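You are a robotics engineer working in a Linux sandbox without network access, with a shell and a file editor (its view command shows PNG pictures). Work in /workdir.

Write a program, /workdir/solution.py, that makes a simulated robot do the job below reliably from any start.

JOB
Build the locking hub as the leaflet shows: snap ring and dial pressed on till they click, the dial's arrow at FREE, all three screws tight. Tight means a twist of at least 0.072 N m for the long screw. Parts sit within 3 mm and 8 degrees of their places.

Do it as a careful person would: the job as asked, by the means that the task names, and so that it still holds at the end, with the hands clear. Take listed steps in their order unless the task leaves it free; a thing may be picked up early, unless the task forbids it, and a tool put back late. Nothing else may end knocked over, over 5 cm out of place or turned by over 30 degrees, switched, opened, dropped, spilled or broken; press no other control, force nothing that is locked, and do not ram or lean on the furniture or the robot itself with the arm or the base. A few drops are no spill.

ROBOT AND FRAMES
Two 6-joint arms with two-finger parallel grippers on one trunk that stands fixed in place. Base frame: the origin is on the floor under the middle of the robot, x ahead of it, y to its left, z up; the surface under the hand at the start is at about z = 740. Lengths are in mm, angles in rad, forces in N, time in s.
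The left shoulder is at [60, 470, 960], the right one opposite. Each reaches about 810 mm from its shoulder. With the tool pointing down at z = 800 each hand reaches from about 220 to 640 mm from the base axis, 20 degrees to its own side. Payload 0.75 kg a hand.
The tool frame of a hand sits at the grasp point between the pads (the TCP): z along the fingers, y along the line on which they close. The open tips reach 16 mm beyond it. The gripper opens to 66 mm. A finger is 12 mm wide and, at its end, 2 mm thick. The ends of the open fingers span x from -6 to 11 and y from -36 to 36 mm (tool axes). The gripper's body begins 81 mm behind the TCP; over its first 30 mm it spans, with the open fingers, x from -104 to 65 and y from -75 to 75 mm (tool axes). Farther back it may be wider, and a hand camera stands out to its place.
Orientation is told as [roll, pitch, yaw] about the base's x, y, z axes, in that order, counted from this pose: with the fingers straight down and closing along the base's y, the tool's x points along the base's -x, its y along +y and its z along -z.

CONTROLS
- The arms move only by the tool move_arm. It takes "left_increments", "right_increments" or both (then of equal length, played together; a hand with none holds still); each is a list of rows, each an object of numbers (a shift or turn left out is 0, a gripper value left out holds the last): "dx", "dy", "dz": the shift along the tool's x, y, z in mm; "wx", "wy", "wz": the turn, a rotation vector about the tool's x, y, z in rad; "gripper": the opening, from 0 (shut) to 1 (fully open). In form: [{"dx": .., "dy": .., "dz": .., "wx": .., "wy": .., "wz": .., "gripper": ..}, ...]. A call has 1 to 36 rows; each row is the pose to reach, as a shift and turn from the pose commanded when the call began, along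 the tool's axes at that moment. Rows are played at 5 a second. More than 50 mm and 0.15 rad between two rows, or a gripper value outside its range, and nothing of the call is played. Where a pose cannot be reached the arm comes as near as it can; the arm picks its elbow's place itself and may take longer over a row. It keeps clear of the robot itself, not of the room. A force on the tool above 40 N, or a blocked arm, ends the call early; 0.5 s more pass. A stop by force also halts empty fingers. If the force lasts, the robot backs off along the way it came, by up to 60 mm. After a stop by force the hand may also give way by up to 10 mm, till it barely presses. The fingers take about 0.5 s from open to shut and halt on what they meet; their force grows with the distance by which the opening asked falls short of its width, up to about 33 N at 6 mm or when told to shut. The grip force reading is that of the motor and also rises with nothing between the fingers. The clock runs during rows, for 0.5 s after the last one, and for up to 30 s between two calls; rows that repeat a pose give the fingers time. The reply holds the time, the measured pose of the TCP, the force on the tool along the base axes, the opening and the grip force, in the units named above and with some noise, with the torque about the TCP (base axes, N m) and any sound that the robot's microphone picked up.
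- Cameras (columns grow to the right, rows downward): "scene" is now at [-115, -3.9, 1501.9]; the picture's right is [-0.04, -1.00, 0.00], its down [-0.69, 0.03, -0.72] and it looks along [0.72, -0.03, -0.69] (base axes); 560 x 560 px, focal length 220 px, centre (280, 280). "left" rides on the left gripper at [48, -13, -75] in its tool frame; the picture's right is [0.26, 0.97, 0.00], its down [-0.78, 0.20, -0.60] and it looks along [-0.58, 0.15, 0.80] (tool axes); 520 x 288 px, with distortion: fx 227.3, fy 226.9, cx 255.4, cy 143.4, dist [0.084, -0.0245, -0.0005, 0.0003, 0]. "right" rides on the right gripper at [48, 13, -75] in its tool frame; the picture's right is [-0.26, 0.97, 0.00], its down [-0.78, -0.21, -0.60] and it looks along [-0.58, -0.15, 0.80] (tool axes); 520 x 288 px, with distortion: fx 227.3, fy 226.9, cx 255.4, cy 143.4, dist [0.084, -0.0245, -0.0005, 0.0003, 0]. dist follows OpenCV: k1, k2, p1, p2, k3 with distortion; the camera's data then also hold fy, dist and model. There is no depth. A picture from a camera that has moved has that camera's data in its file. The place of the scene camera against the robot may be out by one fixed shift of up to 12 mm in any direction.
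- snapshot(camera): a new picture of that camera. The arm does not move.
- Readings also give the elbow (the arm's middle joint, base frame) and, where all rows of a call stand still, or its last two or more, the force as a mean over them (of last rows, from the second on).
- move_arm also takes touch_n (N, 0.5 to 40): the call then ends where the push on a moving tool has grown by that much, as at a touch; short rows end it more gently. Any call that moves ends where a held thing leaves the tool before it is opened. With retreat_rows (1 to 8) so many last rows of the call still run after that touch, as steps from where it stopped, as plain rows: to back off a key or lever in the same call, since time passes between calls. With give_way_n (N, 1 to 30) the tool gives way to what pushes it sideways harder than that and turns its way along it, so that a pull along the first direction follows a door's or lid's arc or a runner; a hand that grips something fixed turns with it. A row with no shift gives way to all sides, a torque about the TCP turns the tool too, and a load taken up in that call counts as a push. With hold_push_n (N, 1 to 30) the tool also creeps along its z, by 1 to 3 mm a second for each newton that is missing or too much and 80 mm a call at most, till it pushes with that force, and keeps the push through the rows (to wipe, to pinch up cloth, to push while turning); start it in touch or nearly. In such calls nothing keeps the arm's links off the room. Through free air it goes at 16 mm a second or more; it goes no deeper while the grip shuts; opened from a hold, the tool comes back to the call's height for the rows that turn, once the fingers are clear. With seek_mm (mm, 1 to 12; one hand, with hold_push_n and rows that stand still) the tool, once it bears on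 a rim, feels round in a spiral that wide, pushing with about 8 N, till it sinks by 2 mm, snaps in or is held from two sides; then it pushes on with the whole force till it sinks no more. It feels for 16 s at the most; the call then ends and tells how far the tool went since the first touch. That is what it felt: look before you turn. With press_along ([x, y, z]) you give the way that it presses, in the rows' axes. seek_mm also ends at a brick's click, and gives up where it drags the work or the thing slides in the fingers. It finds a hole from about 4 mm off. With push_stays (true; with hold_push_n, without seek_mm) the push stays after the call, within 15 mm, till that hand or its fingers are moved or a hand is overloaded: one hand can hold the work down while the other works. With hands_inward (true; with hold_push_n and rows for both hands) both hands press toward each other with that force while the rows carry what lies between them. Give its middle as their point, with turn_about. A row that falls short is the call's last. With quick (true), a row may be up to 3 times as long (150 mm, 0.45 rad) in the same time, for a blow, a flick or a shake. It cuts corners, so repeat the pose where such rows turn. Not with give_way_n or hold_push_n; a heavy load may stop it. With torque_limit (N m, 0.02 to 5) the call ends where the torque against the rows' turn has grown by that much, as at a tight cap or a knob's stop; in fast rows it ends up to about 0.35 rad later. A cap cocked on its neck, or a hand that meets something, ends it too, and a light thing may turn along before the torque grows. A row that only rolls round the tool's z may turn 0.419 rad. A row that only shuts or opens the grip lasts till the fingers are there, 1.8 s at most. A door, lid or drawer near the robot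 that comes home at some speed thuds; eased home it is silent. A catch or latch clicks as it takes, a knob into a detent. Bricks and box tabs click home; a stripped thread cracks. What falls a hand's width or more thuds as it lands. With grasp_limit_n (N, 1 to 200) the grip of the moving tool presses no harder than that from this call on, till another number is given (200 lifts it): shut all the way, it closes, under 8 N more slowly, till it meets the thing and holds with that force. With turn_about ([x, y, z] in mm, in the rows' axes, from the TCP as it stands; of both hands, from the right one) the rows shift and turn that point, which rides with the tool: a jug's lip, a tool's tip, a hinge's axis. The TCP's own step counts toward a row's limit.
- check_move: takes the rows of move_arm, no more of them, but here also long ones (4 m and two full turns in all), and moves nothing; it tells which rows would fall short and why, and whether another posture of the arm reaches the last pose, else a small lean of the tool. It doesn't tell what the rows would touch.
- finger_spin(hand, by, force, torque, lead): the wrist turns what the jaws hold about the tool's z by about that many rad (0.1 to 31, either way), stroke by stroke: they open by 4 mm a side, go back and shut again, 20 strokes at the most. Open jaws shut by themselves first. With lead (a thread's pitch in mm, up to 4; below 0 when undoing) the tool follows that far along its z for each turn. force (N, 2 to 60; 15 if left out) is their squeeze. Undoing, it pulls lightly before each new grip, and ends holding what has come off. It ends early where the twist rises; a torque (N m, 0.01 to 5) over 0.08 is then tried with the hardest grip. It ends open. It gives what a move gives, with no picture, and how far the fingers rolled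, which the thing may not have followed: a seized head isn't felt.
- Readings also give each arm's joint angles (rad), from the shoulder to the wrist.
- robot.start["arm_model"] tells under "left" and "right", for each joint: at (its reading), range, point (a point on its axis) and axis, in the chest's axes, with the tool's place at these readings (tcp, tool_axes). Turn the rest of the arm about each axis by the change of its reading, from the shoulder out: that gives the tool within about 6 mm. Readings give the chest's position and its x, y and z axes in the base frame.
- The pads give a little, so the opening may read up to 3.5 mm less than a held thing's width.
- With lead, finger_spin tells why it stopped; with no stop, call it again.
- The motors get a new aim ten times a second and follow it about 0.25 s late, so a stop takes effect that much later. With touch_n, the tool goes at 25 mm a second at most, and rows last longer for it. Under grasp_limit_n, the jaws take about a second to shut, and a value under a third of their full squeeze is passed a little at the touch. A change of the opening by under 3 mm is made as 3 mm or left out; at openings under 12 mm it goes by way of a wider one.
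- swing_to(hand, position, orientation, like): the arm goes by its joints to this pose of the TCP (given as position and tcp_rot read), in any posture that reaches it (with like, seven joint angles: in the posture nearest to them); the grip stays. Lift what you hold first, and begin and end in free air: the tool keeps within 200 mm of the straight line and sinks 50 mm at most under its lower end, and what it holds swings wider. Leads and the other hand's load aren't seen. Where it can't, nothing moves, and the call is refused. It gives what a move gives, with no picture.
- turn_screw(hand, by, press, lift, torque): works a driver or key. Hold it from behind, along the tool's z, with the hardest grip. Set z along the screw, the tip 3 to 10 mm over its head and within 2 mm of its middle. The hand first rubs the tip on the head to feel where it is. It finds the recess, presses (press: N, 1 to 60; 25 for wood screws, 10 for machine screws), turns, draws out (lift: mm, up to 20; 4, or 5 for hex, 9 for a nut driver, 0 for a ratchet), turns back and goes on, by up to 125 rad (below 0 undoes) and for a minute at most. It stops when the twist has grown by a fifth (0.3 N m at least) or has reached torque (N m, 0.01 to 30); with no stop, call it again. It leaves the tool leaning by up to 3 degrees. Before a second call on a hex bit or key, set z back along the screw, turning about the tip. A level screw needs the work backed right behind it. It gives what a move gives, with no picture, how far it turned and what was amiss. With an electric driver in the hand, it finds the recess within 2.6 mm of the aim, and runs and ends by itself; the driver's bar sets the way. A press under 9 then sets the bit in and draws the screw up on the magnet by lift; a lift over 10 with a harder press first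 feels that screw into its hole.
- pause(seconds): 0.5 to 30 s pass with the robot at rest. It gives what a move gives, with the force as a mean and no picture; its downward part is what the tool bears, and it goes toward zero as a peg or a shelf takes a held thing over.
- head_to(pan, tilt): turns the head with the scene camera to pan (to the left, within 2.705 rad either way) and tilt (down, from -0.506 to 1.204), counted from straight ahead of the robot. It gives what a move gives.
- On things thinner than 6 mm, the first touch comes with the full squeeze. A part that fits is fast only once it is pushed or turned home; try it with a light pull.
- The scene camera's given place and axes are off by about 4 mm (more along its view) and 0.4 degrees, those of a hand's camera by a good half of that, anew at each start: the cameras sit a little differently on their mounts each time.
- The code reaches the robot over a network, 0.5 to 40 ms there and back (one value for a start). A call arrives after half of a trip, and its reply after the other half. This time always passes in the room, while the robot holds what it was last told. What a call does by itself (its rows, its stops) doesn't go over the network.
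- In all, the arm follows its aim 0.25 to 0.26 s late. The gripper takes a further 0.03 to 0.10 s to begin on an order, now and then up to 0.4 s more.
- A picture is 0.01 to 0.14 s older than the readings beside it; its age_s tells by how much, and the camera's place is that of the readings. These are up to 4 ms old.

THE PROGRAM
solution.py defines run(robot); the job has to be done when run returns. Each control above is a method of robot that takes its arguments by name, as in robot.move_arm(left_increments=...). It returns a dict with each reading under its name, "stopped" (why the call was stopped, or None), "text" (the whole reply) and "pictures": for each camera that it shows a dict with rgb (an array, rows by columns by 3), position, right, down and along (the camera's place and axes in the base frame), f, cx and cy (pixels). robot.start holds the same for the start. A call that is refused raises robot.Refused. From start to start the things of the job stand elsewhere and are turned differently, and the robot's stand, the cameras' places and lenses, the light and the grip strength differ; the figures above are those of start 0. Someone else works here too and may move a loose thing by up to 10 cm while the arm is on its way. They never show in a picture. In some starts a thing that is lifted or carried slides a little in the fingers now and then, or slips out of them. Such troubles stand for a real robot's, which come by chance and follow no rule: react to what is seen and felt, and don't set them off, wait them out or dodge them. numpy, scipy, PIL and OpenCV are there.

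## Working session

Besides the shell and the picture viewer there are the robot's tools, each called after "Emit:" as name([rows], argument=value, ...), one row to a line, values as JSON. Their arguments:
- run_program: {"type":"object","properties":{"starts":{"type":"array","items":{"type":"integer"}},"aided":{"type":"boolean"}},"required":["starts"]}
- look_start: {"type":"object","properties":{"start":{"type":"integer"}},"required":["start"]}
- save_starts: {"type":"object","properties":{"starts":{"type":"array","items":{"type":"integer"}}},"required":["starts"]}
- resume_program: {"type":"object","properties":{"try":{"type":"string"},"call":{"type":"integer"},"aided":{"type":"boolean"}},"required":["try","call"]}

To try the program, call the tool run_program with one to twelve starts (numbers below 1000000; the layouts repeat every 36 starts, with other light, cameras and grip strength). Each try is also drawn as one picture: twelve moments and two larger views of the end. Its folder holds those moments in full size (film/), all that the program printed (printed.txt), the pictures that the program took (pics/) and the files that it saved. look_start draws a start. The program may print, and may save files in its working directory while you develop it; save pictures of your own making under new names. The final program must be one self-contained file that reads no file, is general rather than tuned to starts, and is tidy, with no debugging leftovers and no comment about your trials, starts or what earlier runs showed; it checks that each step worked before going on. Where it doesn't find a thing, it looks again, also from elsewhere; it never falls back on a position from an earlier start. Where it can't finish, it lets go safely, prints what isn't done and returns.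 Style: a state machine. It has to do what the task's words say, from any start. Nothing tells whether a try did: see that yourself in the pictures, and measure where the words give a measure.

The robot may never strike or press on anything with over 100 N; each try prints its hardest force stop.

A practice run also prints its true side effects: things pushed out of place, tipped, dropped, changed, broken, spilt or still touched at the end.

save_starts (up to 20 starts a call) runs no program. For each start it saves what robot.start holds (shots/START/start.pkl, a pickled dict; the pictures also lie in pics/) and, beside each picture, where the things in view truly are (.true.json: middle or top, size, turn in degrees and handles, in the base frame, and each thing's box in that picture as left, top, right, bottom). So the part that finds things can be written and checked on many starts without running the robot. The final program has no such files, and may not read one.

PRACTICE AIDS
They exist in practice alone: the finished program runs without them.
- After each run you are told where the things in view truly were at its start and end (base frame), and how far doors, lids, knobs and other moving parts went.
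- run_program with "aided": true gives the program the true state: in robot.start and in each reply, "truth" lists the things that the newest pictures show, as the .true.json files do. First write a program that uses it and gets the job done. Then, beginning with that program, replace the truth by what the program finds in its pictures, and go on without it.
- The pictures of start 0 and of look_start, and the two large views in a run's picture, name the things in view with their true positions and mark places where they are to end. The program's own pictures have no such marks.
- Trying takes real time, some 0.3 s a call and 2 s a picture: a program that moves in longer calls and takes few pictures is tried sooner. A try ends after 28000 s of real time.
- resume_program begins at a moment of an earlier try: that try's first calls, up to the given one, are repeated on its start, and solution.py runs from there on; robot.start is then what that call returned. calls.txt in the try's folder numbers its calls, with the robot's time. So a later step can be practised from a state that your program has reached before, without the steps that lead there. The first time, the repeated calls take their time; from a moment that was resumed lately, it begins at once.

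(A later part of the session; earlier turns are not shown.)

```bash
cd /workdir && cat tmp/dev.py tmp/x20.py tmp/env.py tmp/off.py b.sh d.sh
```

```text
import pickle as _pk, time as _time, os, copy
np.set_printoptions(precision=2, suppress=True, linewidth=220)
DEG = np.array([1, 1, 1, 57.3, 57.3, 57.3])
class Rec:
    """dev wrapper: counts calls, keeps replies"""
    def __init__(s, robot, n=0):
        s._r = robot; s.n = n; s.start = robot.start; s.Refused = robot.Refused; s.truth = robot.start.get('truth') or []; s.t = 0; s.last = None
        global REC; REC = s
    def __getattr__(s, name):
        if name.startswith('_'): raise AttributeError(name)
        f = getattr(s._r, name)
        def call(**kw):
            r = f(**kw); s.n += 1; s.last = r; s.t = r.get('t', s.t)
            if r.get('truth'): s.truth = r['truth']
            if r.get('stopped'): say('  [%d] STOPPED: %s' % (s.n, r['stopped'][:150]))
            elif name != 'snapshot' and extra(r).strip(): say('  [%d] TEXT: %s' % (s.n, extra(r)[:160]))
            return r
        return call
def extra(r):
    skip = ('t:', 'left_', 'right_', 'chest', 'head pan', 'right joints', 'left joints', 'stops so far')
    return ' | '.join(l for l in r['text'].split('\n') if not l.startswith(skip))
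_out = open('dbg.txt', 'w'); _t0 = _time.time()
def say(*a):
    print(*a, file=_out); _out.flush()
PICS = []
_look = Arm.look
def look(self, *others):
    p = _look(self, *others); r = REC.last
    p.index = len(PICS); PICS.append(0)
    with open('pics.pkl', 'ab') as f:
        _pk.dump(dict(side=self.side, pic=r['pictures'][self.side], place=p.pose.copy(), tool=self.tool.copy(), q=self.q.copy(), width=self.width,
                      truth=r.get('truth'), call=REC.n, mount=self.mount.copy(), blocked=np.packbits(p.blocked)), f)
    return p
Arm.look = look
def shape_name(sh): return next((k for k, v in globals().items() if v is sh), None)
def note(fit):
    with open('fits2.pkl', 'ab') as f:
        for p in fit.poses:
            if isinstance(p, Picture):
                shown = {t for (q, t) in fit.matches if q is p}
                _pk.dump((p.index, fit.poses[p], [(shape_name(t.shape), T, t in shown) for t, T in fit.poses.items() if not isinstance(t, Picture)]), f)
def note_pose(p, shape, T):
    with open('fits2.pkl', 'ab') as f: _pk.dump((p.index, p.pose, [(shape_name(shape), T, True)]), f)
_follow = Arm.follow
def follow(self, path, opening=None, free=True, **o):
    q0 = self.q.copy(); r = _follow(self, path, opening, free, **o)
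    with open('moves.pkl', 'ab') as f:
        _pk.dump(dict(side=self.side, q0=q0, goal=path[-1], q=self.q.copy(), way=self.way.copy(), n=len(path), free=free, stop=r, force=self.force, call=REC.n,
                      err=self.tool[:3, 3] - self.true_pose(path[-1])[:3, 3], cmd=self.command.copy()), f)
    return r
Arm.follow = follow
BASES = {0:(497,-68),1:(440,142),2:(447,82),3:(497,-22),4:(497,-15),5:(490,-22),6:(555,37),7:(482,132),8:(444,35),9:(552,35),10:(502,87),11:(500,82),12:(447,-65),13:(505,-72)}
TRUTHS = _pk.load(open('/workdir/tmp/truths.pkl', 'rb'))
def tpose(t):
    return pose([*t['centre'][:2], t['foot_top_z'][0]], rot_z(np.radians(t['yaw']) + np.pi / 2))
def truth_of(w, part, T):
    ts = sorted([t for t in REC.truth if t['name'] == part.name], key=lambda t: norm(np.array(t['centre'][:2]) - T[:2, 3]))[:1]
    return ' '.join('TRUE %d %d z%d..%d yaw %d tilt %d' % (*t['centre'][:2], *t['foot_top_z'], t['yaw'] + 90, t['tilt']) for t in ts)
def note_truth(w, truth):
    seen = {}
    for t in truth:
        n = t['name']
        if n in ('gear board', 'long screw holder', 'screwdriver holder'): w.fx[n] = t
        else: seen.setdefault(n, []).append(t)
    for n, ts in seen.items():
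        for t in ts:
            ps = [p for p in (*w.parts, w.driver) if p.name == n]
            if any(p.pose is not None and norm(p.pose[:2, 3] - t['centre'][:2]) < 20 for p in ps): continue
            for p in ps:
                if p.pose is None:
                    p.pose = tpose(t) if p is not w.driver else pose([*t['handles'][0][:2], 743], rot_z(np.radians(t['yaw']) * 0)); break
    F = []
    for n, t in w.fx.items():
        T = pose(t['centre'], rot_z(np.radians(t['yaw'])))
        if n == 'gear board': F += [block(T, 752, half=(100, 75))]
        elif n == 'long screw holder': F += [block(T, 792, half=(70, 15)), block(T, 750, half=(70, 30))]
        elif n == 'screwdriver holder': F += [block(T, 780, half=(25, 25))]
    w.fixtures = F
def aided_survey(w):
    for arm in w.arms: w.park(arm)
    REC.snapshot(camera='scene')
    for p in w.loose():
        if p is w.part or sum(q.name == p.name for q in w.parts) == 1 and any(t['name'] == p.name for t in REC.truth): p.pose = None
    note_truth(w, REC.truth)
    if w.part.pose is None and w.part.shape in (PIN, SCREW):
        arm = w.arms[0]; arm.look(); note_truth(w, REC.truth)
    say('SEARCH', w.part.name, None if w.part.pose is None else w.part.pose[:3, 3], truth_of(w, w.part, np.eye(4)))
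    if w.part.pose is None: raise SystemExit
if not hasattr(Survey, 'survey'): Survey.survey = aided_survey
class _P(_pk.Pickler):
    def persistent_id(s, o):
        if isinstance(o, Rec): return ('rec',)
        if isinstance(o, Shape) and shape_name(o): return ('g', shape_name(o))
        if isinstance(o, type) and globals().get(o.__name__) is o and o.__module__ == Job.__module__: return ('g', o.__name__)
class _U(_pk.Unpickler):
    def persistent_load(s, i): return REC if i[0] == 'rec' else globals()[i[1]]
def mark_point(w, tag):
    with open('ck_%s.pkl' % tag, 'wb') as f: _P(f).dump((REC.n, w))
    say('== %s call %d t %.0f real %.0f' % (tag, REC.n, REC.t, _time.time() - _t0))
def restore(robot, path):
    Rec(robot); n, w = _U(open(path, 'rb')).load(); REC.n = n
    w.arms[0].partner, w.arms[1].partner = w.arms[::-1]
    for p, q in zip(w.parts, list_parts() if len(w.parts) == 14 else []): p.__dict__.update({k: v for k, v in q.__dict__.items() if k not in ('pose', 'mate', 'owed', 'untried', 'tight', 'pressed')})
    return w
def drive(w, state, stop=None, most=5):
    n = 0
    try:
        while state and not (stop and stop(w, state)):
            try: state = state()
            except Trouble as t:
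                say('TROUBLE', t); n += 1
                if n > most: print('too many troubles'); return
                state = w.recover
    except SystemExit: pass
    say('END t %.0f fitted %d' % (REC.t, len(w.fitted)))
def which_layout(robot):
    import glob, json
    me = {t['name']: t['centre'][:2] for t in robot.start['truth']}
    def miss(n):
        o = {t['name']: t['centre'][:2] for t in TRUTHS[n]}
        return np.median([norm(np.array(me[k]) - o[k]) for k in me if k in o])
    return min(TRUTHS, key=miss)
def aided_start(robot, layout=None):
    layout = which_layout(robot) if layout is None else layout; say('layout', layout)
    robot = Rec(robot); w = Job(robot); w.fx = {}
    for arm in w.arms: arm.learn_camera()
    note_truth(w, robot.start['truth'])
    w.base.pose = pose([*BASES[layout], FLANGE])
    for arm in w.arms:
        w.use(arm)
        for k, (turn, lean, distance) in enumerate([(0.0, 0.0, 215), (0.0, 0.6, 150), (-0.8, 0.3, 150), (0.8, 0.3, 150), (0.0, 0.6, 240)]):
            views = viewpoints(arm, w.base.pose[:3, 3], distance, w.blocks())
            w.travel(arm, min(views, key=lambda v: abs(v[0] - turn) + 2 * abs(v[1] - lean))[2], OPENING)
            w.locate(arm, arm.look(), arm.q, 14 if k else 45, [6, 6, 6, .04, .04, .04] if k else [15, 15, 15, .08, .08, .1]); note_truth(w, robot.truth)
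            w.calibrate()
    w.park(w.arms[1]); robot.snapshot(camera='scene'); note_truth(w, robot.truth); note_truth(w, [t for t in TRUTHS[layout] if t['name'] not in {u['name'] for u in robot.truth} or t['name'] in ('dowel pin', 'long screw')])
    bx = w.base.pose[0, 3]
    w.bare = np.array([[x, y, TABLE] for x in np.arange(bx - 200, bx + 150, 15) for y in range(-450, 451, 15)]); w.margin = w.bare[:, 0] - (bx - 240)
    return w
def run(robot):
    w=aided_start(robot)
    drive(w,w.choose)
import sys,glob,time; sys.path.insert(0,'/workdir/tmp')
from show import *
for f in sorted(glob.glob('/workdir/src/*.py')): exec(compile(open(f).read(),f,'exec'))
np.set_printoptions(precision=2,suppress=True,linewidth=190)
DEG=np.array([1,1,1,57.3,57.3,57.3])
_c={}
def stream(path):
    if path in _c: return _c[path]
    out=[]
    with open(path,'rb') as f:
        while True:
            try: out.append(pickle.load(f))
            except EOFError: _c[path]=out; return out
def last_run(k=-1): return sorted(glob.glob('/workdir/runs/*'))[k]
def rundir(n):
    if n=='-': return last_run()
    return sorted(glob.glob('/workdir/runs/%03d_*'%int(n)))[0] if str(n).isdigit() else '/workdir/runs/'+n
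def mk(e,block=True,other=None):
    p=Picture(e['pic'],e['place'])
    for x in [e]*block+[other]*(other is not None):
        for H in FINGER_HULLS:
            for V in on_fingers(H,x['width']): p.cover(apply(x['tool'],V))
    return p
def overlay(p,things,crop=150,k=440,centre=None,label=None,dots=True,place=None,hiding=(),flip=True):
    """things: [(shape, pose)]"""
    z=k/crop; keep=p.pose
    if place is not None: p.pose=place
    im=cv2.resize((255*(p.rgb/255)**.7).astype('u1'),None,fx=z,fy=z,interpolation=cv2.INTER_CUBIC)
    ts=[Thing(*t) for t in things]
    if dots and ts:
        f=Fit(ts,[p],{},(),hiding=[Thing(*t) for t in hiding])
        for t in ts:
            E=f.visible(t,p,list(f.poses.keys()-{p}))
            if not len(E): continue
            T=f.between(p,t); m=Match(p,T,E,2); uv=p.pixels(apply(T,E[:,:3]))
            for (u,v),o in zip((uv+.5)*z-.5,p.clear(uv)):
                if o: cv2.circle(im,(int(round(u)),int(round(v))),1,(0,255,255),-1)
            uv=p.pixels(apply(T,m.points))
            for (u,v),d in zip((uv+.5)*z-.5,np.linalg.norm(uv-m.targets,axis=1)):
                if d<1: cv2.circle(im,(int(round(u)),int(round(v))),1,(255,0,255),-1)
    c=(p.project(apply(things[-1][1],[0,0,8]) if centre is None else centre)*z).astype(int); p.pose=keep
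    x0=int(np.clip(c[0]-k//2,0,max(0,im.shape[1]-k))); y0=int(np.clip(c[1]-k//2,0,max(0,im.shape[0]-k)))
    im=im[y0:y0+k,x0:x0+k]
    im=(im[::-1,::-1] if flip else im).copy()
    if label is not None: cv2.putText(im,str(label),(4,16),0,0.55,(255,255,0),1,cv2.LINE_AA)
    return im
def tune(score,x,step=0.3,rounds=3,between=None):
    x=np.array(x,float)
    for r in range(rounds):
        if between: between(x)
        base=score(x)
        for k in range(len(x)):
            for d in (step,-step):
                moved=False
                while True:
                    y=x.copy(); y[k]+=d; v=score(y)
                    if v>base+2e-4: x,base,moved=y,v,True
                    else: break
                if moved: break
        step*=0.6
    print('dims',x,'score %.3f'%base); return x
# offline access to a checkpoint: w=load_ck(run,tag)
import os,sys
exec(open('/workdir/tmp/env.py').read())
os.makedirs('/tmp/off',exist_ok=True); os.chdir('/tmp/off')
exec(open('/workdir/tmp/dev.py').read())
def say(*a): print(*a)
def note(*a): pass
def note_pose(*a): pass
class _Fake: start={}; Refused=Exception
def load_ck(run,tag): return restore(_Fake(),rundir(run)+'/ck_%s.pkl'%tag)
def newpic(e):
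    p=Picture(e['pic'],e['place'].copy()); p.blocked=np.unpackbits(e['blocked'])[:p.blocked.size].reshape(p.blocked.shape); p.index=-1; return p
#!/bin/bash
# dev build: ./b.sh tmp/xN.py
cd /workdir; cat src/*.py tmp/dev.py "$@" > solution.py; python3 -m py_compile solution.py && echo built
#!/bin/bash
# last run's debug output
cd /workdir; cut -c1-${2:-250} $(ls -d runs/* | tail -${1:-1} | head -1)/dbg.txt
```

```bash
cd /workdir && nproc && free -g | head -2 && ls runs | tail -8 && sed -n 345,491p runs/045_start0/dbg.txt | cut -c1-210
```

```text
2
               total        used        free      shared  buff/cache   available
Mem:               3           0           3           0           0           3
043_start12
044_start12
045_start0
045_start2
045_start3
045_start4
045_start7
045_start9
  hand pics [141, 142] part [0.71 0.83] hub [0.   0.74 0.   0.33 0.   0.   0.   0.84 0.   0.68] w 8.0 slid [ 0.1 -1.1  0.1 -1.3 -0.  -0. ]
    off [-0.2 -2.8 44.5 -1.6 -0.2 -0.2] cams [-0.3  0.2 -0.  -0.  -0.   0. ] [-0.   0.1  0.   0.   0.   0. ] TRUE 533 -66 z814..878 yaw 61 tilt 2
    push 0 [-0.59  0.39 32.58] F [-5.  1.  2.] w 8.0 
    push 0 [ 0.86  0.28 28.1 ] F [-0.  0.  3.] w 8.0 
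    push 0 [-0.27  0.71 23.5 ] F [-0. -0.  2.] w 8.0 
    push 0 [-0.78  1.07 19.43] F [ 1. -0.  3.] w 8.0 
    push 0 [-2.7   1.14  9.97] F [-7.  1.  2.] w 8.0 
    push 0 [-0.85  0.94  3.82] F [ 1. -1.  2.] w 8.0 
  inspect pics [143, 144] part [0.55 0.64] hub [0.   0.71 0.   0.29 0.   0.   0.81 0.87 0.8  0.68] off [-0.1 -0.5 -0.3  1.3  0.3 -0. ] TRUE 533 -65 z769..833 yaw 62 tilt 0
== n10 call 558 t 859 real 1118
== c11 call 558 t 859 real 1118
PLAN long screw left worth 2.15 lean 0.54 heading -70 turn 0 None False t 859
  first pic 145 score 0.63 [ 3.5 -4.6  0.7 -0.1  0.   0. ] TRUE 636 148 z752..816 yaw 15 tilt 0
  second pic 146 score [0.65 0.66] [-2.8  1.8  2.9 -0.  -0.2 -0.3] [638.4  145.5  755.57]
   approach 2 [ 0.39 -0.06 -0.33]
  miss [ 0.44 -0.81  0.57]
  width 8.0 force 32.8
  hand pics [147] part [0.71] hub [] w 8.0 slid [ 1.3 -1.6 -1.1 -0.6 -0.9 -0. ]
== h11 call 571 t 883 real 1138
  hub right pic 148 score 0.65 [ 1.63 -1.28  0.09  0.86 -0.25  0.06]
  calibrated 23 rms 1.67 [-1.75  0.02  0.32  5.47 -0.34 -2.19  1.9  -1.75  5.44] [-1.18  0.24 -0.04  3.42 -0.1   0.76  0.66 -4.07  6.02] [497. -68.]
  hand pics [149, 150] part [0.81 0.59] hub [0.02 0.8  0.   0.46 0.   0.   0.57 0.68 0.8  0.71] w 8.0 slid [-1.8  3.4  1.2  1.4  0.9 -0. ]
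    off [ 2.   4.6 73.2  1.   0.4  0.2] cams [ 1.2  0.3 -0.  -0.2 -0.2  0.1] [-0.1  0.5  0.4  0.   0.  -0. ] TRUE 473 -34 z841..905 yaw 1 tilt 0
   approach 1 [ 0.33 -0.45  0.73]
    stroke [ 2.2  -0.82  2.23]
    push 0 [ 2.92 -0.75  1.91] F [-7. -0.  4.] w 8.0 
    push 3 [ 3.05 -0.77  1.91] F [7. 1. 8.] w 8.0 
  hand pics [151, 152] part [0.82 0.68] hub [0.03 0.77 0.01 0.48 0.   0.   0.66 0.67 0.76 0.67] w 8.0 slid [-0.6  1.  -0.3  1.7  1.   0. ]
    off [ 0.6 -2.2 55.8  1.   0.8  0.4] cams [-0.  -0.   0.2  0.1  0.  -0. ] [ 0.  -0.1  0.3 -0.   0.  -0. ] TRUE 471 -40 z824..888 yaw 1 tilt 1
   approach 0 [-0.04 -0.34 -0.67]
    stroke [ 3.36 -0.72  1.8 ]
    push 0 [ 3.66 -0.83  1.82] F [2. 1. 8.] w 8.0 
    push 3 [ 1.53 -0.6   1.58] F [-1.  1.  8.] w 8.0 
  hand pics [153, 154] part [0.81 0.64] hub [0.04 0.76 0.   0.48 0.   0.   0.65 0.73 0.76 0.7 ] w 8.0 slid [ 0.6 -0.9 -0.1 -0.5 -0.3  0. ]
    off [ 1.  -2.5 55.6 -1.3 -0.4  0.3] cams [ 0.2  0.2  0.2 -0.  -0.   0. ] [ 0.  -0.4  0.1 -0.   0.  -0. ] TRUE 471 -38 z824..888 yaw 0 tilt 2
   approach 3 [-0.48 -0.11 -0.54]
    stroke [ 2.41 -0.67  1.55]
    push 0 [ 2.62 -0.83  1.54] F [-10.   0.   6.] w 8.0 
    push 3 [ 2.64 -0.87  1.52] F [3. 0. 8.] w 8.0 
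  hand pics [155, 156] part [0.84 0.66] hub [0.03 0.78 0.   0.49 0.   0.   0.71 0.75 0.77 0.7 ] w 8.0 slid [-0.3 -0.3  0.  -0.2  0.3  0. ]
    off [ 0.6 -2.9 55.6 -0.8  0.1  0.4] cams [ 0.1  0.1  0.1 -0.  -0.   0. ] [-0.2 -0.1 -0.  -0.  -0.  -0. ] TRUE 471 -39 z824..888 yaw 0 tilt 2
   approach 1 [-0.31 -0.42  0.57]
    stroke [ 2.06 -1.11  1.57]
    push 0 [ 3.02 -1.29  1.66] F [-1.  0.  8.] w 8.0 
    push 3 [ 1.23 -0.46  1.55] F [-3.  1.  6.] w 8.0 
  hand pics [157, 158] part [0.83 0.63] hub [0.05 0.78 0.   0.5  0.   0.   0.69 0.71 0.76 0.69] w 8.0 slid [-0.3 -0.9  0.1 -0.7  0.5  0. ]
    off [ 0.1 -2.5 55.6 -1.1  0.5  0.3] cams [ 0.  -0.2 -0.1  0.   0.1  0. ] [-0.1  0.   0.  -0.  -0.  -0. ] TRUE 471 -38 z824..888 yaw 0 tilt 2
   approach 5 [ 1.1  -0.07  0.62]
    stroke [1.9  0.2  1.36]
    push 0 [ 3.41 -0.24  1.58] F [ 3. -1.  7.] w 8.0 
    push 3 [ 2.93 -0.82  1.25] F [-3.  0.  8.] w 8.0 
  hand pics [159, 160] part [0.82 0.73] hub [0.05 0.78 0.   0.48 0.   0.   0.82 0.69 0.79 0.71] w 8.0 slid [ 0.7 -0.4  0.1 -0.5 -0.7  0. ]
    off [ 1.9 -3.  55.6 -1.1 -0.9  0.2] cams [ 0.1  0.2  0.3 -0.   0.   0. ] [-0.1 -0.1 -0.1 -0.   0.  -0. ] TRUE 472 -39 z824..888 yaw 0 tilt 3
   approach 4 [-0.1   0.82  1.64]
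    stroke [1.85 0.16 1.68]
    push 0 [2.74 0.15 1.68] F [1. 0. 7.] w 8.0 
    push 3 [ 1.61 -0.16  1.57] F [-8.  1.  6.] w 8.0 
  hand pics [161, 162] part [0.84 0.67] hub [0.17 0.77 0.   0.48 0.   0.   0.76 0.69 0.76 0.71] w 8.0 slid [ 1.1 -1.2  0.2 -1.  -1.   0. ]
    off [ 1.9 -2.4 55.6 -1.5 -1.1 -0.3] cams [-0.1  0.1 -0.1 -0.  -0.1  0. ] [ 0. -0.  0. -0.  0. -0.] TRUE 471 -38 z824..888 yaw 0 tilt 3
   approach 1 [-0.21 -0.56  0.27]
    stroke [ 1.52 -0.57  1.37]
    push 0 [ 1.36 -0.54  1.42] F [-11.  -1.   1.] w 8.0 
    push 3 [ 1.06 -0.53  1.62] F [-9. -1.  2.] w 8.0 
  hand pics [163, 164] part [0.85 0.62] hub [0.68 0.77 0.25 0.47 0.   0.   0.62 0.74 0.74 0.69] w 8.0 slid [ 0.  -0.3  0.2 -0.6 -0.2 -0. ]
    off [ 0.4 -1.4 55.7 -1.3 -0.1  0.1] cams [-0.3 -0.4  0.  -0.3  0.   0. ] [0.2 0.  0.2 0.  0.  0. ] TRUE 471 -38 z824..888 yaw 1 tilt 3
TROUBLE the long screw does not go in
== h11 call 636 t 976 real 1388
  hub right pic 165 score 0.69 [ 0.35  0.08 -0.15  0.08  0.07  0.  ]
  calibrated 24 rms 1.73 [-1.75  0.02  0.32  5.47 -0.34 -2.19  1.9  -1.75  5.44] [-1.15  0.34 -0.1   3.39 -0.16  0.83  0.42 -4.27  6.52] [497. -68.]
  hand pics [166, 167] part [0.83 0.58] hub [0.61 0.78 0.02 0.52 0.   0.   0.64 0.72 0.75 0.7 ] w 8.0 slid [ 0.2 -0.3  0.6 -1.  -0.6 -0. ]
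    off [-1.   0.5 67.4 -0.9 -0.5 -0.1] cams [ 0.5  0.1  0.5 -0.3 -0.1  0.1] [-0.2 -0.2 -0.3  0.   0.  -0. ] TRUE 470 -37 z834..899 yaw 1 tilt 2
   approach 3 [ 0.42  0.73 -0.37]
    stroke [-1.07  0.42 -5.42]
  hand pics [168, 169] part [0.84 0.56] hub [0.93 0.78 0.49 0.49 0.   0.   0.79 0.74 0.73 0.63] w 8.0 slid [ 0.3 -0.9 -0.6 -0.   0.1 -0. ]
    off [ 0.   0.4 48.  -0.8  0.2 -0.1] cams [-0.1 -0.1  0.  -0.1  0.1 -0.1] [0.2 0.2 0.3 0.  0.  0. ] TRUE 470 -36 z816..880 yaw 1 tilt 1
    push 0 [ 0.63  0.06 46.63] F [-4.  0.  0.] w 8.0 
    push 3 [-0.66 -0.21 44.12] F [3. 0. 2.] w 8.0 
    push 0 [ 0.29  0.   43.92] F [2. 0. 2.] w 8.0 
  hand pics [170, 171] part [0.84 0.64] hub [0.94 0.77 0.5  0.51 0.   0.   0.82 0.72 0.72 0.64] w 8.0 slid [-1.   1.8  0.6  0.9  0.6 -0. ]
    off [-1.6  2.1 45.5  0.7  0.6 -0.1] cams [ 0.1 -0.   0.1 -0.   0.  -0.1] [-0.2  0.  -0.2  0.   0.   0. ] TRUE 470 -36 z813..877 yaw 1 tilt 1
    push 0 [ 0.46 -0.58 35.16] F [ 1. -1.  2.] w 8.0 
    push 3 [-1.39 -0.53 33.14] F [1. 1. 1.] w 8.0 
    push 0 [-0.65 -0.69 30.  ] F [ 3. -1.  2.] w 8.0 
    push 0 [ 0.09 -0.88 27.7 ] F [-1. -0.  2.] w 8.0 
    push 3 [-1.23 -0.87 25.49] F [-0. -0.  1.] w 8.0 
    push 0 [-0.28 -0.62 22.02] F [-2.  0.  2.] w 8.0 
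    push 0 [-0.93 -1.42 17.88] F [3. 0. 2.] w 8.0 
    push 0 [ 0.03 -1.32 16.27] F [1. 1. 2.] w 8.0 
    push 3 [-1.87 -0.87 12.66] F [-4. -0.  1.] w 8.0 
    push 0 [-2.09 -1.02  8.09] F [-6.  0.  1.] w 8.0 
    push 0 [-0.68 -1.2   4.09] F [-2. -0.  2.] w 8.0 
    push 0 [-0.54 -1.19  3.99] F [-1.  0.  2.] w 8.0 
  inspect pics [172, 173] part [0.8  0.64] hub [0.8  0.79 0.68 0.53 0.   0.   0.93 0.72 0.78 0.67] off [-0.4  0.1  7.7 -0.6  0.3  0. ] TRUE 471 -36 z769..833 yaw -25 tilt 0
== n11 call 674 t 1018 real 1485
== c12 call 674 t 1018 real 1485
PLAN long screw left worth 2.04 lean 0.72 heading -50 turn 0 None False t 1018
  first pic 174 score 0.69 [ 2.  -2.3  0.2 -0.1  0.  -0. ] TRUE 645 110 z752..816 yaw 15 tilt 0
  second pic 175 score [0.64 0.64] [-2.1  0.1  1.7 -0.1  0.1 -0.5] [647.39 106.86 753.92]
   approach 1 [-0.44  0.24 -0.06]
  miss [-0.32 -0.11 -0.61]
  width 8.0 force 32.7
  hand pics [176] part [0.76] hub [] w 8.0 slid [ 1.7 -0.9 -0.4 -0.2 -1.  -0. ]
== h12 call 686 t 1038 real 1502
  hub right pic 177 score 0.66 [ 0.92 -0.24 -0.9  -0.69  0.06 -0.3 ]
  calibrated 25 rms 1.87 [-1.75  0.02  0.32  5.47 -0.34 -2.19  1.9  -1.75  5.44] [-1.07  0.26 -0.12  3.3  -0.11  0.95  0.41 -4.62  6.26] [497. -68.]
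  hand pics [178, 179] part [0.73 0.72] hub [0.   0.74 0.   0.51 0.   0.   0.15 0.34 0.76 0.73] w 8.0 slid [-1.8  1.5  0.1  0.7  0.9 -0. ]
    off [-1.8  1.6 64.1  1.2  0.5  0.1] cams [-0.   0.2  1.4 -0.1 -0.1 -0. ] [-0.2 -0.2 -0.3  0.   0.  -0. ] TRUE 471 -92 z831..895 yaw 1 tilt 1
   approach 0 [0.27 0.19 0.4 ]
    stroke [-0.27  0.13 -3.84]
  hand pics [180, 181] part [0.75 0.7 ] hub [0.   0.76 0.   0.49 0.   0.   0.87 0.5  0.78 0.71] w 8.0 slid [-1.2  1.3  0.1  1.5  1.3 -0. ]
    off [-1.2  1.3 50.6  2.   1.6  0.2] cams [ 0.2 -0.1  0.3 -0.1  0.   0. ] [ 0.1  0.1  0.6 -0.   0.  -0. ] TRUE 472 -93 z817..881 yaw 1 tilt 1
   approach 0 [-0.33  0.33  0.16]
    stroke [1.76 1.5  2.44]
    push 0 [3.23 1.13 2.28] F [11. -0.  2.] w 8.0 
    push 3 [0.34 1.39 2.15] F [ 3. -1.  2.] w 8.0 
  hand pics [182, 183] part [0.74 0.75] hub [0.   0.77 0.   0.47 0.   0.   0.35 0.55 0.79 0.72] w 8.0 slid [ 1.9 -2.3 -0.1 -2.  -1.4  0. ]
    off [ 2.9 -1.7 56.3 -2.3 -1.4 -0.1] cams [-0.3  0.1  0.2 -0.1  0.   0. ] [-0.2 -0.1  0.1  0.   0.  -0. ] TRUE 474 -93 z824..888 yaw 0 tilt 5
   approach 1 [ 0.6   0.21 -0.69]
    stroke [2.53 0.19 2.25]
    push 0 [2.85 0.11 2.24] F [14. -1.  2.] w 8.0 
    push 3 [0.7  0.1  2.35] F [13. -1.  2.] w 8.0 
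  hand pics [184, 185] part [0.73 0.74] hub [0.   0.76 0.   0.49 0.   0.   0.5  0.4  0.78 0.7 ] w 8.0 slid [ 0.8 -1.   0.1 -0.9 -0.8 -0. ]
    off [ 1.3 -1.3 56.6 -1.2 -0.8 -0.1] cams [ 0.   0.2  0.1 -0.1  0.   0. ] [-0.1 -0.1 -0.1 -0.   0.  -0. ] TRUE 473 -93 z824..888 yaw -1 tilt 3
   approach 3 [ 0.27  0.65 -0.56]
    stroke [3.03 0.95 2.42]
    push 0 [2.19 0.48 2.45] F [15. -0.  1.] w 8.0 
    push 3 [0.2  0.2  2.23] F [ 9. -0.  0.] w 8.0 
  hand pics [186, 187] part [0.72 0.78] hub [0.   0.76 0.   0.5  0.   0.   0.58 0.53 0.79 0.71] w 8.0 slid [ 2.5 -2.1  0.1 -1.8 -2.2 -0. ]
    off [ 2.5 -1.7 56.6 -1.9 -2.5 -0.2] cams [ 0.1  0.2  0.2 -0.1  0.  -0. ] [ 0.1 -0.1  0.1 -0.  -0.  -0. ] TRUE 473 -93 z824..888 yaw -1 tilt 4
   approach 2 [0.3  0.65 0.27]
    stroke [3.28 0.58 2.78]
    push 0 [4.27 0.42 2.78] F [11.  0. -0.] w 8.0 
    push 3 [2.49 0.26 2.54] F [12. -1.  2.] w 8.0 
  hand pics [188, 189] part [0.77 0.7 ] hub [0.   0.76 0.   0.49 0.   0.   0.72 0.33 0.76 0.7 ] w 8.0 slid [-0.7  0.4  0.1  0.5  0.8  0. ]
    off [ 1.2 -1.7 56.7 -0.   0.6  0.3] cams [ 0.  -0.2  0.  -0.   0.1  0. ] [ 0.1 -0.1  0.  -0.  -0.  -0. ] TRUE 474 -94 z824..888 yaw -1 tilt 1
   approach 3 [ 0.69  0.33 -0.05]
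    stroke [3.63 0.11 2.76]
    push 0 [2.85 0.36 2.69] F [15.  0.  1.] w 8.0 
    push 3 [ 0.98 -0.23  2.53] F [ 4. -0.  0.] w 8.0 
  hand pics [190, 191] part [0.76 0.76] hub [0.   0.75 0.   0.48 0.   0.   0.77 0.55 0.76 0.7 ] w 8.0 slid [ 1.9 -2.2  0.2 -2.1 -1.9 -0. ]
    off [ 1.9 -2.6 56.8 -2.3 -2.2  0.2] cams [-0.3  0.2  0.1 -0.   0.  -0. ] [ 0.1  0.   0.1 -0.   0.  -0. ] TRUE 473 -94 z824..888 yaw -1 tilt 4
   approach 1 [-0.07 -0.33 -0.41]
    stroke [ 0.47  0.57 -2.97]
    push 0 [ -0.19   0.45 -11.13] F [18. -0. -1.] w 8.0 
  hand pics [192, 193] part [0.78 0.68] hub [0.   0.76 0.   0.48 0.   0.   0.96 0.5  0.74 0.69] w 8.0 slid [-3.   2.7  0.6  1.8  2.3 -0. ]
    off [-1.2  2.5 42.6  2.   2.9  0.1] cams [ 1.2 -0.6 -1.  -0.   0.2 -0. ] [ 0.3  0.1  0.4 -0.  -0.  -0. ] TRUE 472 -92 z810..874 yaw -1 tilt 1
TROUBLE the long screw does not go in
```

```bash
cd /workdir && sed -n 262,378p runs/045_start9/dbg.txt | grep -v "calibrated" | cut -c1-200
```

```text
== h8 call 378 t 540 real 638
  hub left pic 104 score 0.75 [ 0.23 -0.25  0.64 -0.26 -0.22 -0.33]
  hand pics [105, 106] part [0.7  0.53] hub [0.12 0.8  0.76 0.71 0.67 0.7 ] w 12.5 slid [ 0.  -0.1 -0.1 -0.3 -0.   0. ]
    off [-3.9 -0.8 49.8  0.1 -0.1  0.1] cams [-0.6  1.1 -0.3  0.2  0.1 -0. ] [ 0.6 -0.1  0.4 -0.   0.   0. ] TRUE 547 31 z818..847 yaw 100 tilt 2
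   approach 1 [-0.12 -0.08 -0.64]
    stroke [ 0.22 -0.03 -4.09]
  hand pics [107, 108] part [0.69 0.9 ] hub [0.13 0.81 0.68 0.7  0.45 0.65] w 12.5 slid [ 0.6 -0.5  0.2 -1.1 -1.6  0. ]
    off [ 0.9 -1.2 36.1 -0.9 -1.1 -0.2] cams [ 0.4  0.4 -0.1  0.2  0.1  0. ] [-0.4 -0.1 -0.  -0.  -0.  -0. ] TRUE 546 36 z805..833 yaw 99 tilt 1
    push 0 [ 1.44 -0.11 36.1 ] F [-13.   1.   1.] w 12.5 
    push 3 [ 1.94 -0.07 36.  ] F [ 4. -1.  5.] w 12.5 
== i8 call 391 t 561 real 670
  inspect pics [109, 110] part [0.88 0.83] hub [0.06 0.8  0.83 0.69 0.48 0.62] off [ 0.7 -0.9  0.5  1.  -0.9  0. ] TRUE 547 36 z805..831 yaw 100 tilt 0
== n8 call 398 t 568 real 679
== c9 call 398 t 568 real 679
PLAN hub cover right worth 0.59 lean 0.78 heading 180 turn 150 [ 502. -135.] True t 568
  first pic 111 score 0.87 [-6.4 -1.9 -2.4 -0.2 -0.  -0.2] TRUE 661 -126 z740..760 yaw 176 tilt 0
  second pic 112 score [0.85 0.77] [ 0.8 -0.2  0.2 -0.2 -0.1  0. ] [ 666.78 -124.24  737.78]
   approach 1 [-0.05 -0.41 -0.43]
  miss [0.61 0.47 0.31]
  width 36.9 force 28.6
PLAN hub cover right worth 0.99 lean 0.00 heading 0 turn 0 [412.   0.] False t 605
  first pic 113 score 0.84 [-3.2 -0.4  1.5  0.9  0.6  3. ] TRUE 504 -139 z740..760 yaw 153 tilt 0
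  second pic 114 score [0.83 0.78] [-0.2 -0.2 -1.1 -0.1 -0.1  0.3] [ 510.88 -137.47  740.38]
   approach 0 [-0.48 -0.54  0.92]
  miss [-0.27 -1.09 -3.  ]
  width 39.9 force 27.9
  hand pics [115] part [0.78] hub [] w 39.9 slid [ 0.1 -0.2 -0.4 -0.8 -1.1 -0.5]
  hand pics [116] part [0.75] hub [] w 39.5 slid [-1.   0.7 -0.3  1.7  2.3 -0.8]
    push 0 [-2.55  0.2  11.19] F [-11.  -1.  -1.] w 39.5 
    push 0 [ 0.13 -0.    5.83] F [-0. -0. -0.] w 39.5 
    push 0 [-0.42 -0.01  2.16] F [-5. -0.  4.] w 39.5 
    push 0 [ 0.7  -0.04  1.58] F [-14.  -0.  10.] w 39.5 
    push 3 [ 0.76 -0.09  1.54] F [-9. -1.  5.] w 39.5 
PLAN hub cover left worth 1.37 lean 0.35 heading -60 turn 0 None False t 645
  first pic 117 score 0.88 [-0.1 -1.9  0.   0.4 -0.4  0.4] TRUE 406 -1 z740..760 yaw 0 tilt 0
  second pic 118 score [0.87 0.88] [-0.5  0.2  0.6  0.1  0.2  0. ] [411.97  -1.21 740.63]
   approach 2 [-0.3  -0.42 -1.33]
  miss [ 0.8   0.83 -1.14]
  [454] STOPPED: stopped in row 1 (left hand): the force on the tool passed its limit at 40 N (the readings are from after the stop); the commanded pose is now the mea
  width 41.4 force 0.7
  hand pics [119] part [0.18] hub [] w 41.0 slid [ 0.  -0.6  1.2 -1.5 -0.1  0.6]
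== h9 call 457 t 675 real 817
  hub right pic 120 score 0.80 [ 0.09  0.17  0.16  0.47  0.23 -0.06]
  hand pics [121, 122] part [0.07 0.13] hub [0.94 0.82 0.87 0.8  0.   0.59 0.   0.85] w 41.0 slid [  1.   -2.4   1.2 -10.3  -4.9   0.7]
    off [  1.9  -2.2  66.3 -10.7  -5.1   0.6] cams [ 0.1 -0.2  0.1 -0.1 -0.   0. ] [ 0.8  0.1  0.4 -0.  -0.  -0. ] TRUE 405 0 z740..760 yaw -1 tilt 0
   approach 2 [ 0.21 -0.51 -0.87]
    stroke [ 0.42 -0.36  1.94]
    push 0 [ 0.81 -0.22  1.8 ] F [ 8. -1.  9.] w 41.0 
    push 3 [ 0.36 -0.36  2.23] F [-9. -0.  5.] w 41.0 
  hand pics [123, 124] part [0.04 0.25] hub [0.92 0.73 0.96 0.79 0.   0.59 0.   0.91] w 41.0 slid [ 0.8 -2.  -2.8 -1.7 -0.3 -0.2]
    off [ 0.6 -2.3 48.  -7.2 -6.9 -0.5] cams [-0.5  0.4 -0.7 -0.1 -0.  -0. ] [-0.6  0.  -0.4  0.   0.  -0. ] TRUE 405 0 z740..760 yaw -1 tilt 0
   approach 3 [0.29 0.25 0.31]
    stroke [-1.08 -0.34 -4.07]
  hand pics [125, 126] part [0.04 0.26] hub [0.46 0.74 0.85 0.79 0.   0.59 0.04 0.92] w 41.0 slid [-0.1  0.4  1.2 -1.9 -0.9 -2.3]
    off [ 0.8 -0.1 47.6 -7.1 -6.8 -2.1] cams [ 1.6 -1.   1.6 -0.1  0.3  0.1] [ 0.2  0.  -0.1 -0.  -0.  -0. ] TRUE 405 0 z740..760 yaw -1 tilt 0
== i9 call 478 t 707 real 861
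  inspect pics [127, 128] part [0.12 0.25] hub [0.97 0.73 0.82 0.78 0.   0.   0.52 0.89] off [-1.7 -0.2 -0.4 -1.3  1.7  1.6] TRUE 405 0 z740..760 yaw -1 tilt 0
== n9 call 485 t 713 real 872
TROUBLE the hub cover is not seen on the hub
SEARCH hub cover [405.   0. 740.] TRUE 405 0 z740..760 yaw -1 tilt 0
PLAN hub cover left worth 1.41 lean 0.35 heading -70 turn 0 None False t 727
  first pic 129 score 0.88 [ 6.7  1.   1.4 -0.1 -0.4 -0. ] TRUE 405 0 z740..760 yaw -1 tilt 0
  second pic 130 score [0.87 0.86] [-0.3  0.5  0.4  0.1  0.1  0.1] [411.35   1.44 741.78]
   approach 1 [-0.4   0.32  0.01]
  miss [-0.19 -0.12 -2.23]
  [502] STOPPED: stopped in row 1 (left hand): the force on the tool passed its limit at 40 N (the readings are from after the stop); the commanded pose is now the mea
  width 41.4 force 2.1
  hand pics [131] part [0.19] hub [] w 40.7 slid [-1.6  4.6 -0.3 13.8  5.1  2.8]
== h9 call 505 t 750 real 914
  hub right pic 132 score 0.77 [ 0.21  1.7   0.24  0.14 -0.09  0.41]
  hand pics [133, 134] part [0.11 0.23] hub [0.44 0.85 0.87 0.73 0.   0.74 0.   0.79] w 40.7 slid [  1.8  -5.2  -1.1 -13.4  -4.5   0.1]
    off [  2.1  -7.   57.5 -13.3  -4.4   0.1] cams [ 0.1 -0.5 -0.  -0.2 -0.   0.1] [-0.1  0.4  0.1 -0.  -0.   0. ] TRUE 406 2 z740..760 yaw 0 tilt 0
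   approach 3 [-0.07  0.64 -0.04]
    stroke [0.29 0.17 0.8 ]
  hand pics [135, 136] part [0.05 0.22] hub [0.93 0.85 0.82 0.75 0.   0.73 0.06 1.  ] w 40.7 slid [ 0.6 -2.  -1.1 -0.7 -0.3 -0.5]
    off [ 0.9 -2.2 48.7 -0.7 -0.3 -0.4] cams [ 0.   0.1 -0.   0.1 -0.1  0.1] [ 0.   0.1  0.1 -0.  -0.   0. ] TRUE 406 2 z740..760 yaw 0 tilt 0
   approach 1 [0.44 0.06 0.16]
    stroke [ 0.49 -0.12 -0.67]
  hand pics [137, 138] part [0.05 0.28] hub [0.97 0.84 0.78 0.78 0.   0.56 0.15 0.  ] w 40.7 slid [ 0.8 -2.7 -2.8  0.1  0.4  0.2]
    off [ 0.7 -2.9 45.5 -0.2  0.4  0.2] cams [-0.3  0.1 -0.1 -0.1 -0.1  0.1] [-0.1  0.2  0.1  0.  -0.  -0. ] TRUE 406 2 z740..760 yaw 0 tilt 0
   approach 1 [ 0.21 -0.23 -0.23]
    stroke [ 0.74 -0.12 -0.25]
  hand pics [139, 140] part [0.05 0.26] hub [0.96 0.8  0.73 0.77 0.   0.63 0.15 0.  ] w 40.7 slid [ 0.5 -0.9 -2.5  1.3 -0.2 -0.7]
    off [ 1.1 -1.4 46.4  1.3 -0.3 -0.8] cams [ 0.2  0.1  0.1 -0.  -0.1  0. ] [-0.1  0.1 -0.1  0.  -0.   0. ] TRUE 406 2 z740..760 yaw 0 tilt 0
   approach 3 [ 0.21 -0.78 -0.18]
    stroke [-0.27 -0.5  -1.31]
  hand pics [141, 142] part [0.06 0.29] hub [0.94 0.82 0.75 0.76 0.   0.49 0.15 0.  ] w 40.7 slid [ 0.3 -2.1 -2.8 -0.1  0.9  0.4]
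    off [-0.3 -2.4 44.9 -0.2  1.3  0.2] cams [-0.  -0.2  0.1 -0.1 -0.   0. ] [ 0.  -0.1 -0.   0.  -0.   0. ] TRUE 406 2 z740..760 yaw 0 tilt 0
   approach 2 [ 0.25 -0.41  0.  ]
    stroke [0.72 0.07 2.33]
    push 0 [-0.04  0.42 -1.44] F [3. 1. 2.] w 40.7 
  hand pics [143, 144] part [0.04 0.31] hub [0.94 0.82 0.71 0.77 0.   0.44 0.1  0.  ] w 40.7 slid [ 0.  -2.  -3.  -0.1  1.4  0.2]
    off [ 0.7 -2.  44.5 -0.2  1.3  0.1] cams [ 0.4 -0.3 -0.1 -0.1  0.  -0.1] [ 0.1 -0.1  0.1  0.  -0.   0. ] TRUE 406 2 z740..760 yaw 0 tilt 0
   approach 1 [0.59 0.05 0.33]
    stroke [ 0.21 -0.45  0.25]
  hand pics [145, 146] part [0.04 0.24] hub [0.94 0.84 0.73 0.75 0.   0.73 0.07 1.  ] w 40.7 slid [ 0.3 -1.1 -0.9  0.1  0.  -0.2]
    off [ 0.  -1.7 48.5  0.   0.1 -0.3] cams [-0.2  0.1  0.1  0.1  0.  -0.1] [ 0.  0. -0. -0.  0. -0.] TRUE 406 2 z740..760 yaw 0 tilt 0
   approach 1 [-0.27 -0.1   0.02]
    stroke [ 0.19 -0.17 -0.39]
  hand pics [147, 148] part [0.07 0.21] hub [0.92 0.82 0.82 0.73 0.   0.79 0.03 0.79] w 40.7 slid [  1.5  -6.8   3.7 -12.8  -3.1  -0.3]
    off [  1.4  -6.7  52.4 -13.   -3.2  -0.3] cams [-0.1  0.4  0.1 -0.1 -0.1 -0. ] [ 0.1  0.  -0.1  0.   0.   0. ] TRUE 406 2 z740..760 yaw 0 tilt 0
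TROUBLE the hub cover does not go in
  hand pics [149] part [0.08] hub [] w 40.7 slid [-1.7  6.4 -3.2  8.9  2.6  0.2]
    push 0 [2.12 0.58 9.58] F [ 8.  0. -2.] w 40.7 
    push 0 [0.4  1.   3.53] F [-1.  0.  3.] w 40.7 
    push 0 [ 1.56  1.53 -1.83] F [1. 0. 2.] w 40.7 
    push 0 [ 0.62  2.19 -8.1 ] F [0. 0. 1.] w 40.7 
PLAN hub cover left worth 1.43 lean 0.35 heading -20 turn 0 None False t 844
  first pic 150 score 0.07 [  9.2  -5.5  -0.1  -0.1  -0.  -95.1] TRUE 406 2 z740..760 yaw 0 tilt 0
TROUBLE the hub cover is not where it was
SEARCH hub cover [406.   2. 740.] TRUE 406 2 z740..760 yaw 0 tilt 0
PLAN hub cover left worth 1.74 lean 0.35 heading -30 turn 0 None False t 858
  first pic 151 score 0.88 [ 6.6 -0.4 -0.4 -0.3 -0.6  0.1] TRUE 406 2 z740..760 yaw 0 tilt 0
  second pic 152 score [0.88 0.87] [-0.1 -0.1  0.8 -0.1  0.2  0. ] [412.55   1.44 740.37]
```

```bash
cd /workdir && for s in 0 2 3 4 7 9; do echo "== $s"; grep -n "TROUBLE\|STOPPED\|SEARCH\|TEXT" runs/045_start$s/dbg.txt | cut -c1-230 | head -24; done; cat runs/045_start0/printed.txt | tail -5; ls runs/045_start0 | head -60 | tr '\n' ' '
```

```text
== 0
127:TROUBLE the two views of the drive gear do not agree
128:SEARCH drive gear [298. -62. 740.] TRUE 298 -62 z740..760 yaw 51 tilt 0
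135:  [199] STOPPED: stopped in row 4 (right hand): the held thing left the tool; the commanded pose is now the measured one
136:TROUBLE the hand did not come up freely
137:SEARCH drive gear [304. -61. 740.] TRUE 304 -61 z740..760 yaw 51 tilt 0
191:  [285] TEXT: right hand out of reach, approached as far as the arm can: row 1 (row 1: the arm can't take that pose from this posture; short by 5.0 mm and 0.035 rad)
192:TROUBLE the hand met something on its way down
209:  [315] TEXT: heard: snap
326:TROUBLE the two views of the long screw do not agree
327:SEARCH long screw [627. 186. 752.] TRUE 637 148 z752..816 yaw 14 tilt 0
410:TROUBLE the long screw does not go in
491:TROUBLE the long screw does not go in
== 2
144:TROUBLE the dowel pin does not go in
161:  [229] TEXT: right hand out of reach, approached as far as the arm can: row 15 (row 15: the arm would meet the other arm; short by 5.0 mm and 0.0 rad)
162:TROUBLE the hand was stopped on its way
171:TROUBLE the dowel pin is not where it was
172:SEARCH dowel pin [263.  71. 740.] TRUE 263 71 z740..766 yaw 2 tilt 0
174:  [253] TEXT: right hand out of reach, approached as far as the arm can: row 17 (row 17: the arm would meet the robot's body; short by 11.0 mm and 0.035 rad)
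175:TROUBLE the hand was stopped on its way
176:SEARCH dowel pin [263.  71. 740.] TRUE 263 71 z740..766 yaw 2 tilt 0
179:TROUBLE the dowel pin is not where it was
180:SEARCH dowel pin [263.  71. 740.] TRUE 263 71 z740..766 yaw 2 tilt 0
312:  [457] TEXT: right hand out of reach, approached as far as the arm can: row 8 (row 8: the arm would meet the other arm; short by 24.0 mm and 0.122 rad)
313:TROUBLE the hand was stopped on its way
== 3
182:  [253] TEXT: heard: snap
502:  [782] STOPPED: stopped in row 3 (right hand): the force on the tool passed its limit at 40 N (the readings are from after the stop); the commanded pose is now the me
533:  [831] STOPPED: stopped in row 12 (right hand): the torque grew by the amount asked; the commanded pose is now the measured one
535:  [833] STOPPED: stopped in row 3 (right hand): the torque grew by the amount asked; the commanded pose is now the measured one
572:  [889] STOPPED: stopped in row 22 (right hand): the force on the tool passed its limit at 40 N (the readings are from after the stop); the commanded pose is now the m
573:TROUBLE the hand was stopped on its way
631:TROUBLE the stubby screwdriver is not where it was
632:SEARCH stubby screwdriver [ 617. -247.  743.] TRUE 624 -250 z735..838 yaw 75 tilt 86
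635:TROUBLE the stubby screwdriver is not where it was
636:SEARCH stubby screwdriver [ 617. -247.  743.] TRUE 624 -250 z735..838 yaw 75 tilt 86
639:TROUBLE the stubby screwdriver is not where it was
640:SEARCH stubby screwdriver [ 617. -247.  743.] TRUE 624 -250 z735..838 yaw 75 tilt 86
643:TROUBLE the stubby screwdriver is not where it was
644:SEARCH stubby screwdriver [ 617. -247.  743.] TRUE 624 -250 z735..838 yaw 75 tilt 86
647:TROUBLE the stubby screwdriver is not where it was
== 4
207:  [296] TEXT: heard: snap
254:  [371] STOPPED: stopped in row 4 (right hand): the held thing left the tool; the commanded pose is now the measured one
255:TROUBLE the hand did not come up freely
256:SEARCH hub body [ 353. -361.  740.] TRUE 353 -361 z740..774 yaw -2 tilt 0
345:TROUBLE no hand can take the hub cover
346:SEARCH hub cover [623.   7. 740.] TRUE 623 7 z740..760 yaw 77 tilt 0
347:TROUBLE no hand can take the hub cover
348:SEARCH hub cover [623.   7. 740.] TRUE 623 7 z740..760 yaw 77 tilt 0
349:TROUBLE no hand can take the hub cover
350:SEARCH hub cover [623.   7. 740.] TRUE 623 7 z740..760 yaw 77 tilt 0
351:TROUBLE no hand can take the hub cover
352:SEARCH hub cover [623.   7. 740.] TRUE 623 7 z740..760 yaw 77 tilt 0
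353:TROUBLE no hand can take the hub cover
== 7
180:  [254] TEXT: heard: snap
257:TROUBLE the fingers missed the nylon cam
258:SEARCH nylon cam [ 458. -269.  740.] TRUE 458 -269 z740..766 yaw 215 tilt 0
261:  [380] TEXT: right hand out of reach, approached as far as the arm can: row 1 (row 1: joint 2 at its end (1 is at the shoulder); short by 16.0 mm and 0.035 rad)
262:TROUBLE the hand was stopped on its way
263:  [383] TEXT: right hand out of reach, approached as far as the arm can: row 1 (row 1: joint 2 at its end (1 is at the shoulder); short by 16.0 mm and 0.035 rad)
264:  [385] TEXT: right hand out of reach, approached as far as the arm can: row 1 (row 1: joint 2 at its end (1 is at the shoulder); short by 17.0 mm and 0.052 rad)
265:TROUBLE the hand was stopped on its way
266:  [388] TEXT: right hand out of reach, approached as far as the arm can: row 1 (row 1: joint 2 at its end (1 is at the shoulder); short by 16.0 mm and 0.035 rad)
267:  [390] TEXT: right hand out of reach, approached as far as the arm can: row 1 (row 1: joint 2 at its end (1 is at the shoulder); short by 16.0 mm and 0.052 rad)
268:TROUBLE the hand was stopped on its way
269:  [393] TEXT: right hand out of reach, approached as far as the arm can: row 1 (row 1: joint 2 at its end (1 is at the shoulder); short by 15.0 mm and 0.035 rad)
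270:  [395] TEXT: right hand out of reach, approached as far as the arm can: row 1 (row 1: joint 2 at its end (1 is at the shoulder); short by 16.0 mm and 0.052 rad)
271:TROUBLE the hand was stopped on its way
272:  [398] TEXT: right hand out of reach, approached as far as the arm can: row 1 (row 1: joint 2 at its end (1 is at the shoulder); short by 15.0 mm and 0.035 rad)
273:  [400] TEXT: right hand out of reach, approached as far as the arm can: row 1 (row 1: joint 2 at its end (1 is at the shoulder); short by 14.0 mm and 0.052 rad)
274:TROUBLE the hand was stopped on its way
== 9
66:TROUBLE the dowel pin is not where it was
67:SEARCH dowel pin [682. 215. 740.] TRUE 572 61 z759..786 yaw -1 tilt 6
181:  [258] TEXT: heard: snap
301:  [454] STOPPED: stopped in row 1 (left hand): the force on the tool passed its limit at 40 N (the readings are from after the stop); the commanded pose is now the mea
322:TROUBLE the hub cover is not seen on the hub
323:SEARCH hub cover [405.   0. 740.] TRUE 405 0 z740..760 yaw -1 tilt 0
329:  [502] STOPPED: stopped in row 1 (left hand): the force on the tool passed its limit at 40 N (the readings are from after the stop); the commanded pose is now the mea
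366:TROUBLE the hub cover does not go in
374:TROUBLE the hub cover is not where it was
375:SEARCH hub cover [406.   2. 740.] TRUE 406 2 z740..760 yaw 0 tilt 0
491:TROUBLE the hub is not seen from the side
492:SEARCH long screw [589.5  35.  764. ] TRUE 521 6 z769..833 yaw 10 tilt 0
530:  [829] STOPPED: stopped in row 1 (left hand): the force on the tool passed its limit at 46 N (the readings are from after the stop); the commanded pose is now the mea
531:  [830] STOPPED: stopped in row 1 (left hand): the force on the tool passed its limit at 40 N (the readings are from after the stop); the commanded pose is now the mea
533:  [832] STOPPED: stopped in row 14 (left hand): the held thing left the tool; the commanded pose is now the measured one
537:TROUBLE the fingers do not get hold of the screw
too many troubles
calls.txt ck_c1.pkl ck_c10.pkl ck_c11.pkl ck_c12.pkl ck_c2.pkl ck_c3.pkl ck_c4.pkl ck_c5.pkl ck_c6.pkl ck_c7.pkl ck_c8.pkl ck_c9.pkl ck_h0.pkl ck_h1.pkl ck_h10.pkl ck_h11.pkl ck_h12.pkl ck_h2.pkl ck_h3.pkl ck_h4.pkl ck_h5.pkl ck_h6.pkl ck_h7.pkl ck_h8.pkl ck_h9.pkl ck_i0.pkl ck_i1.pkl ck_i2.pkl ck_i3.pkl ck_i4.pkl ck_i5.pkl ck_i6.pkl ck_i7.pkl ck_i8.pkl ck_i9.pkl ck_n0.pkl ck_n1.pkl ck_n10.pkl ck_n11.pkl ck_n2.pkl ck_n3.pkl ck_n4.pkl ck_n5.pkl ck_n6.pkl ck_n7.pkl ck_n8.pkl ck_n9.pkl dbg.txt film film.png fits2.pkl moves.pkl pics pics.pkl printed.txt solution.py 
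```

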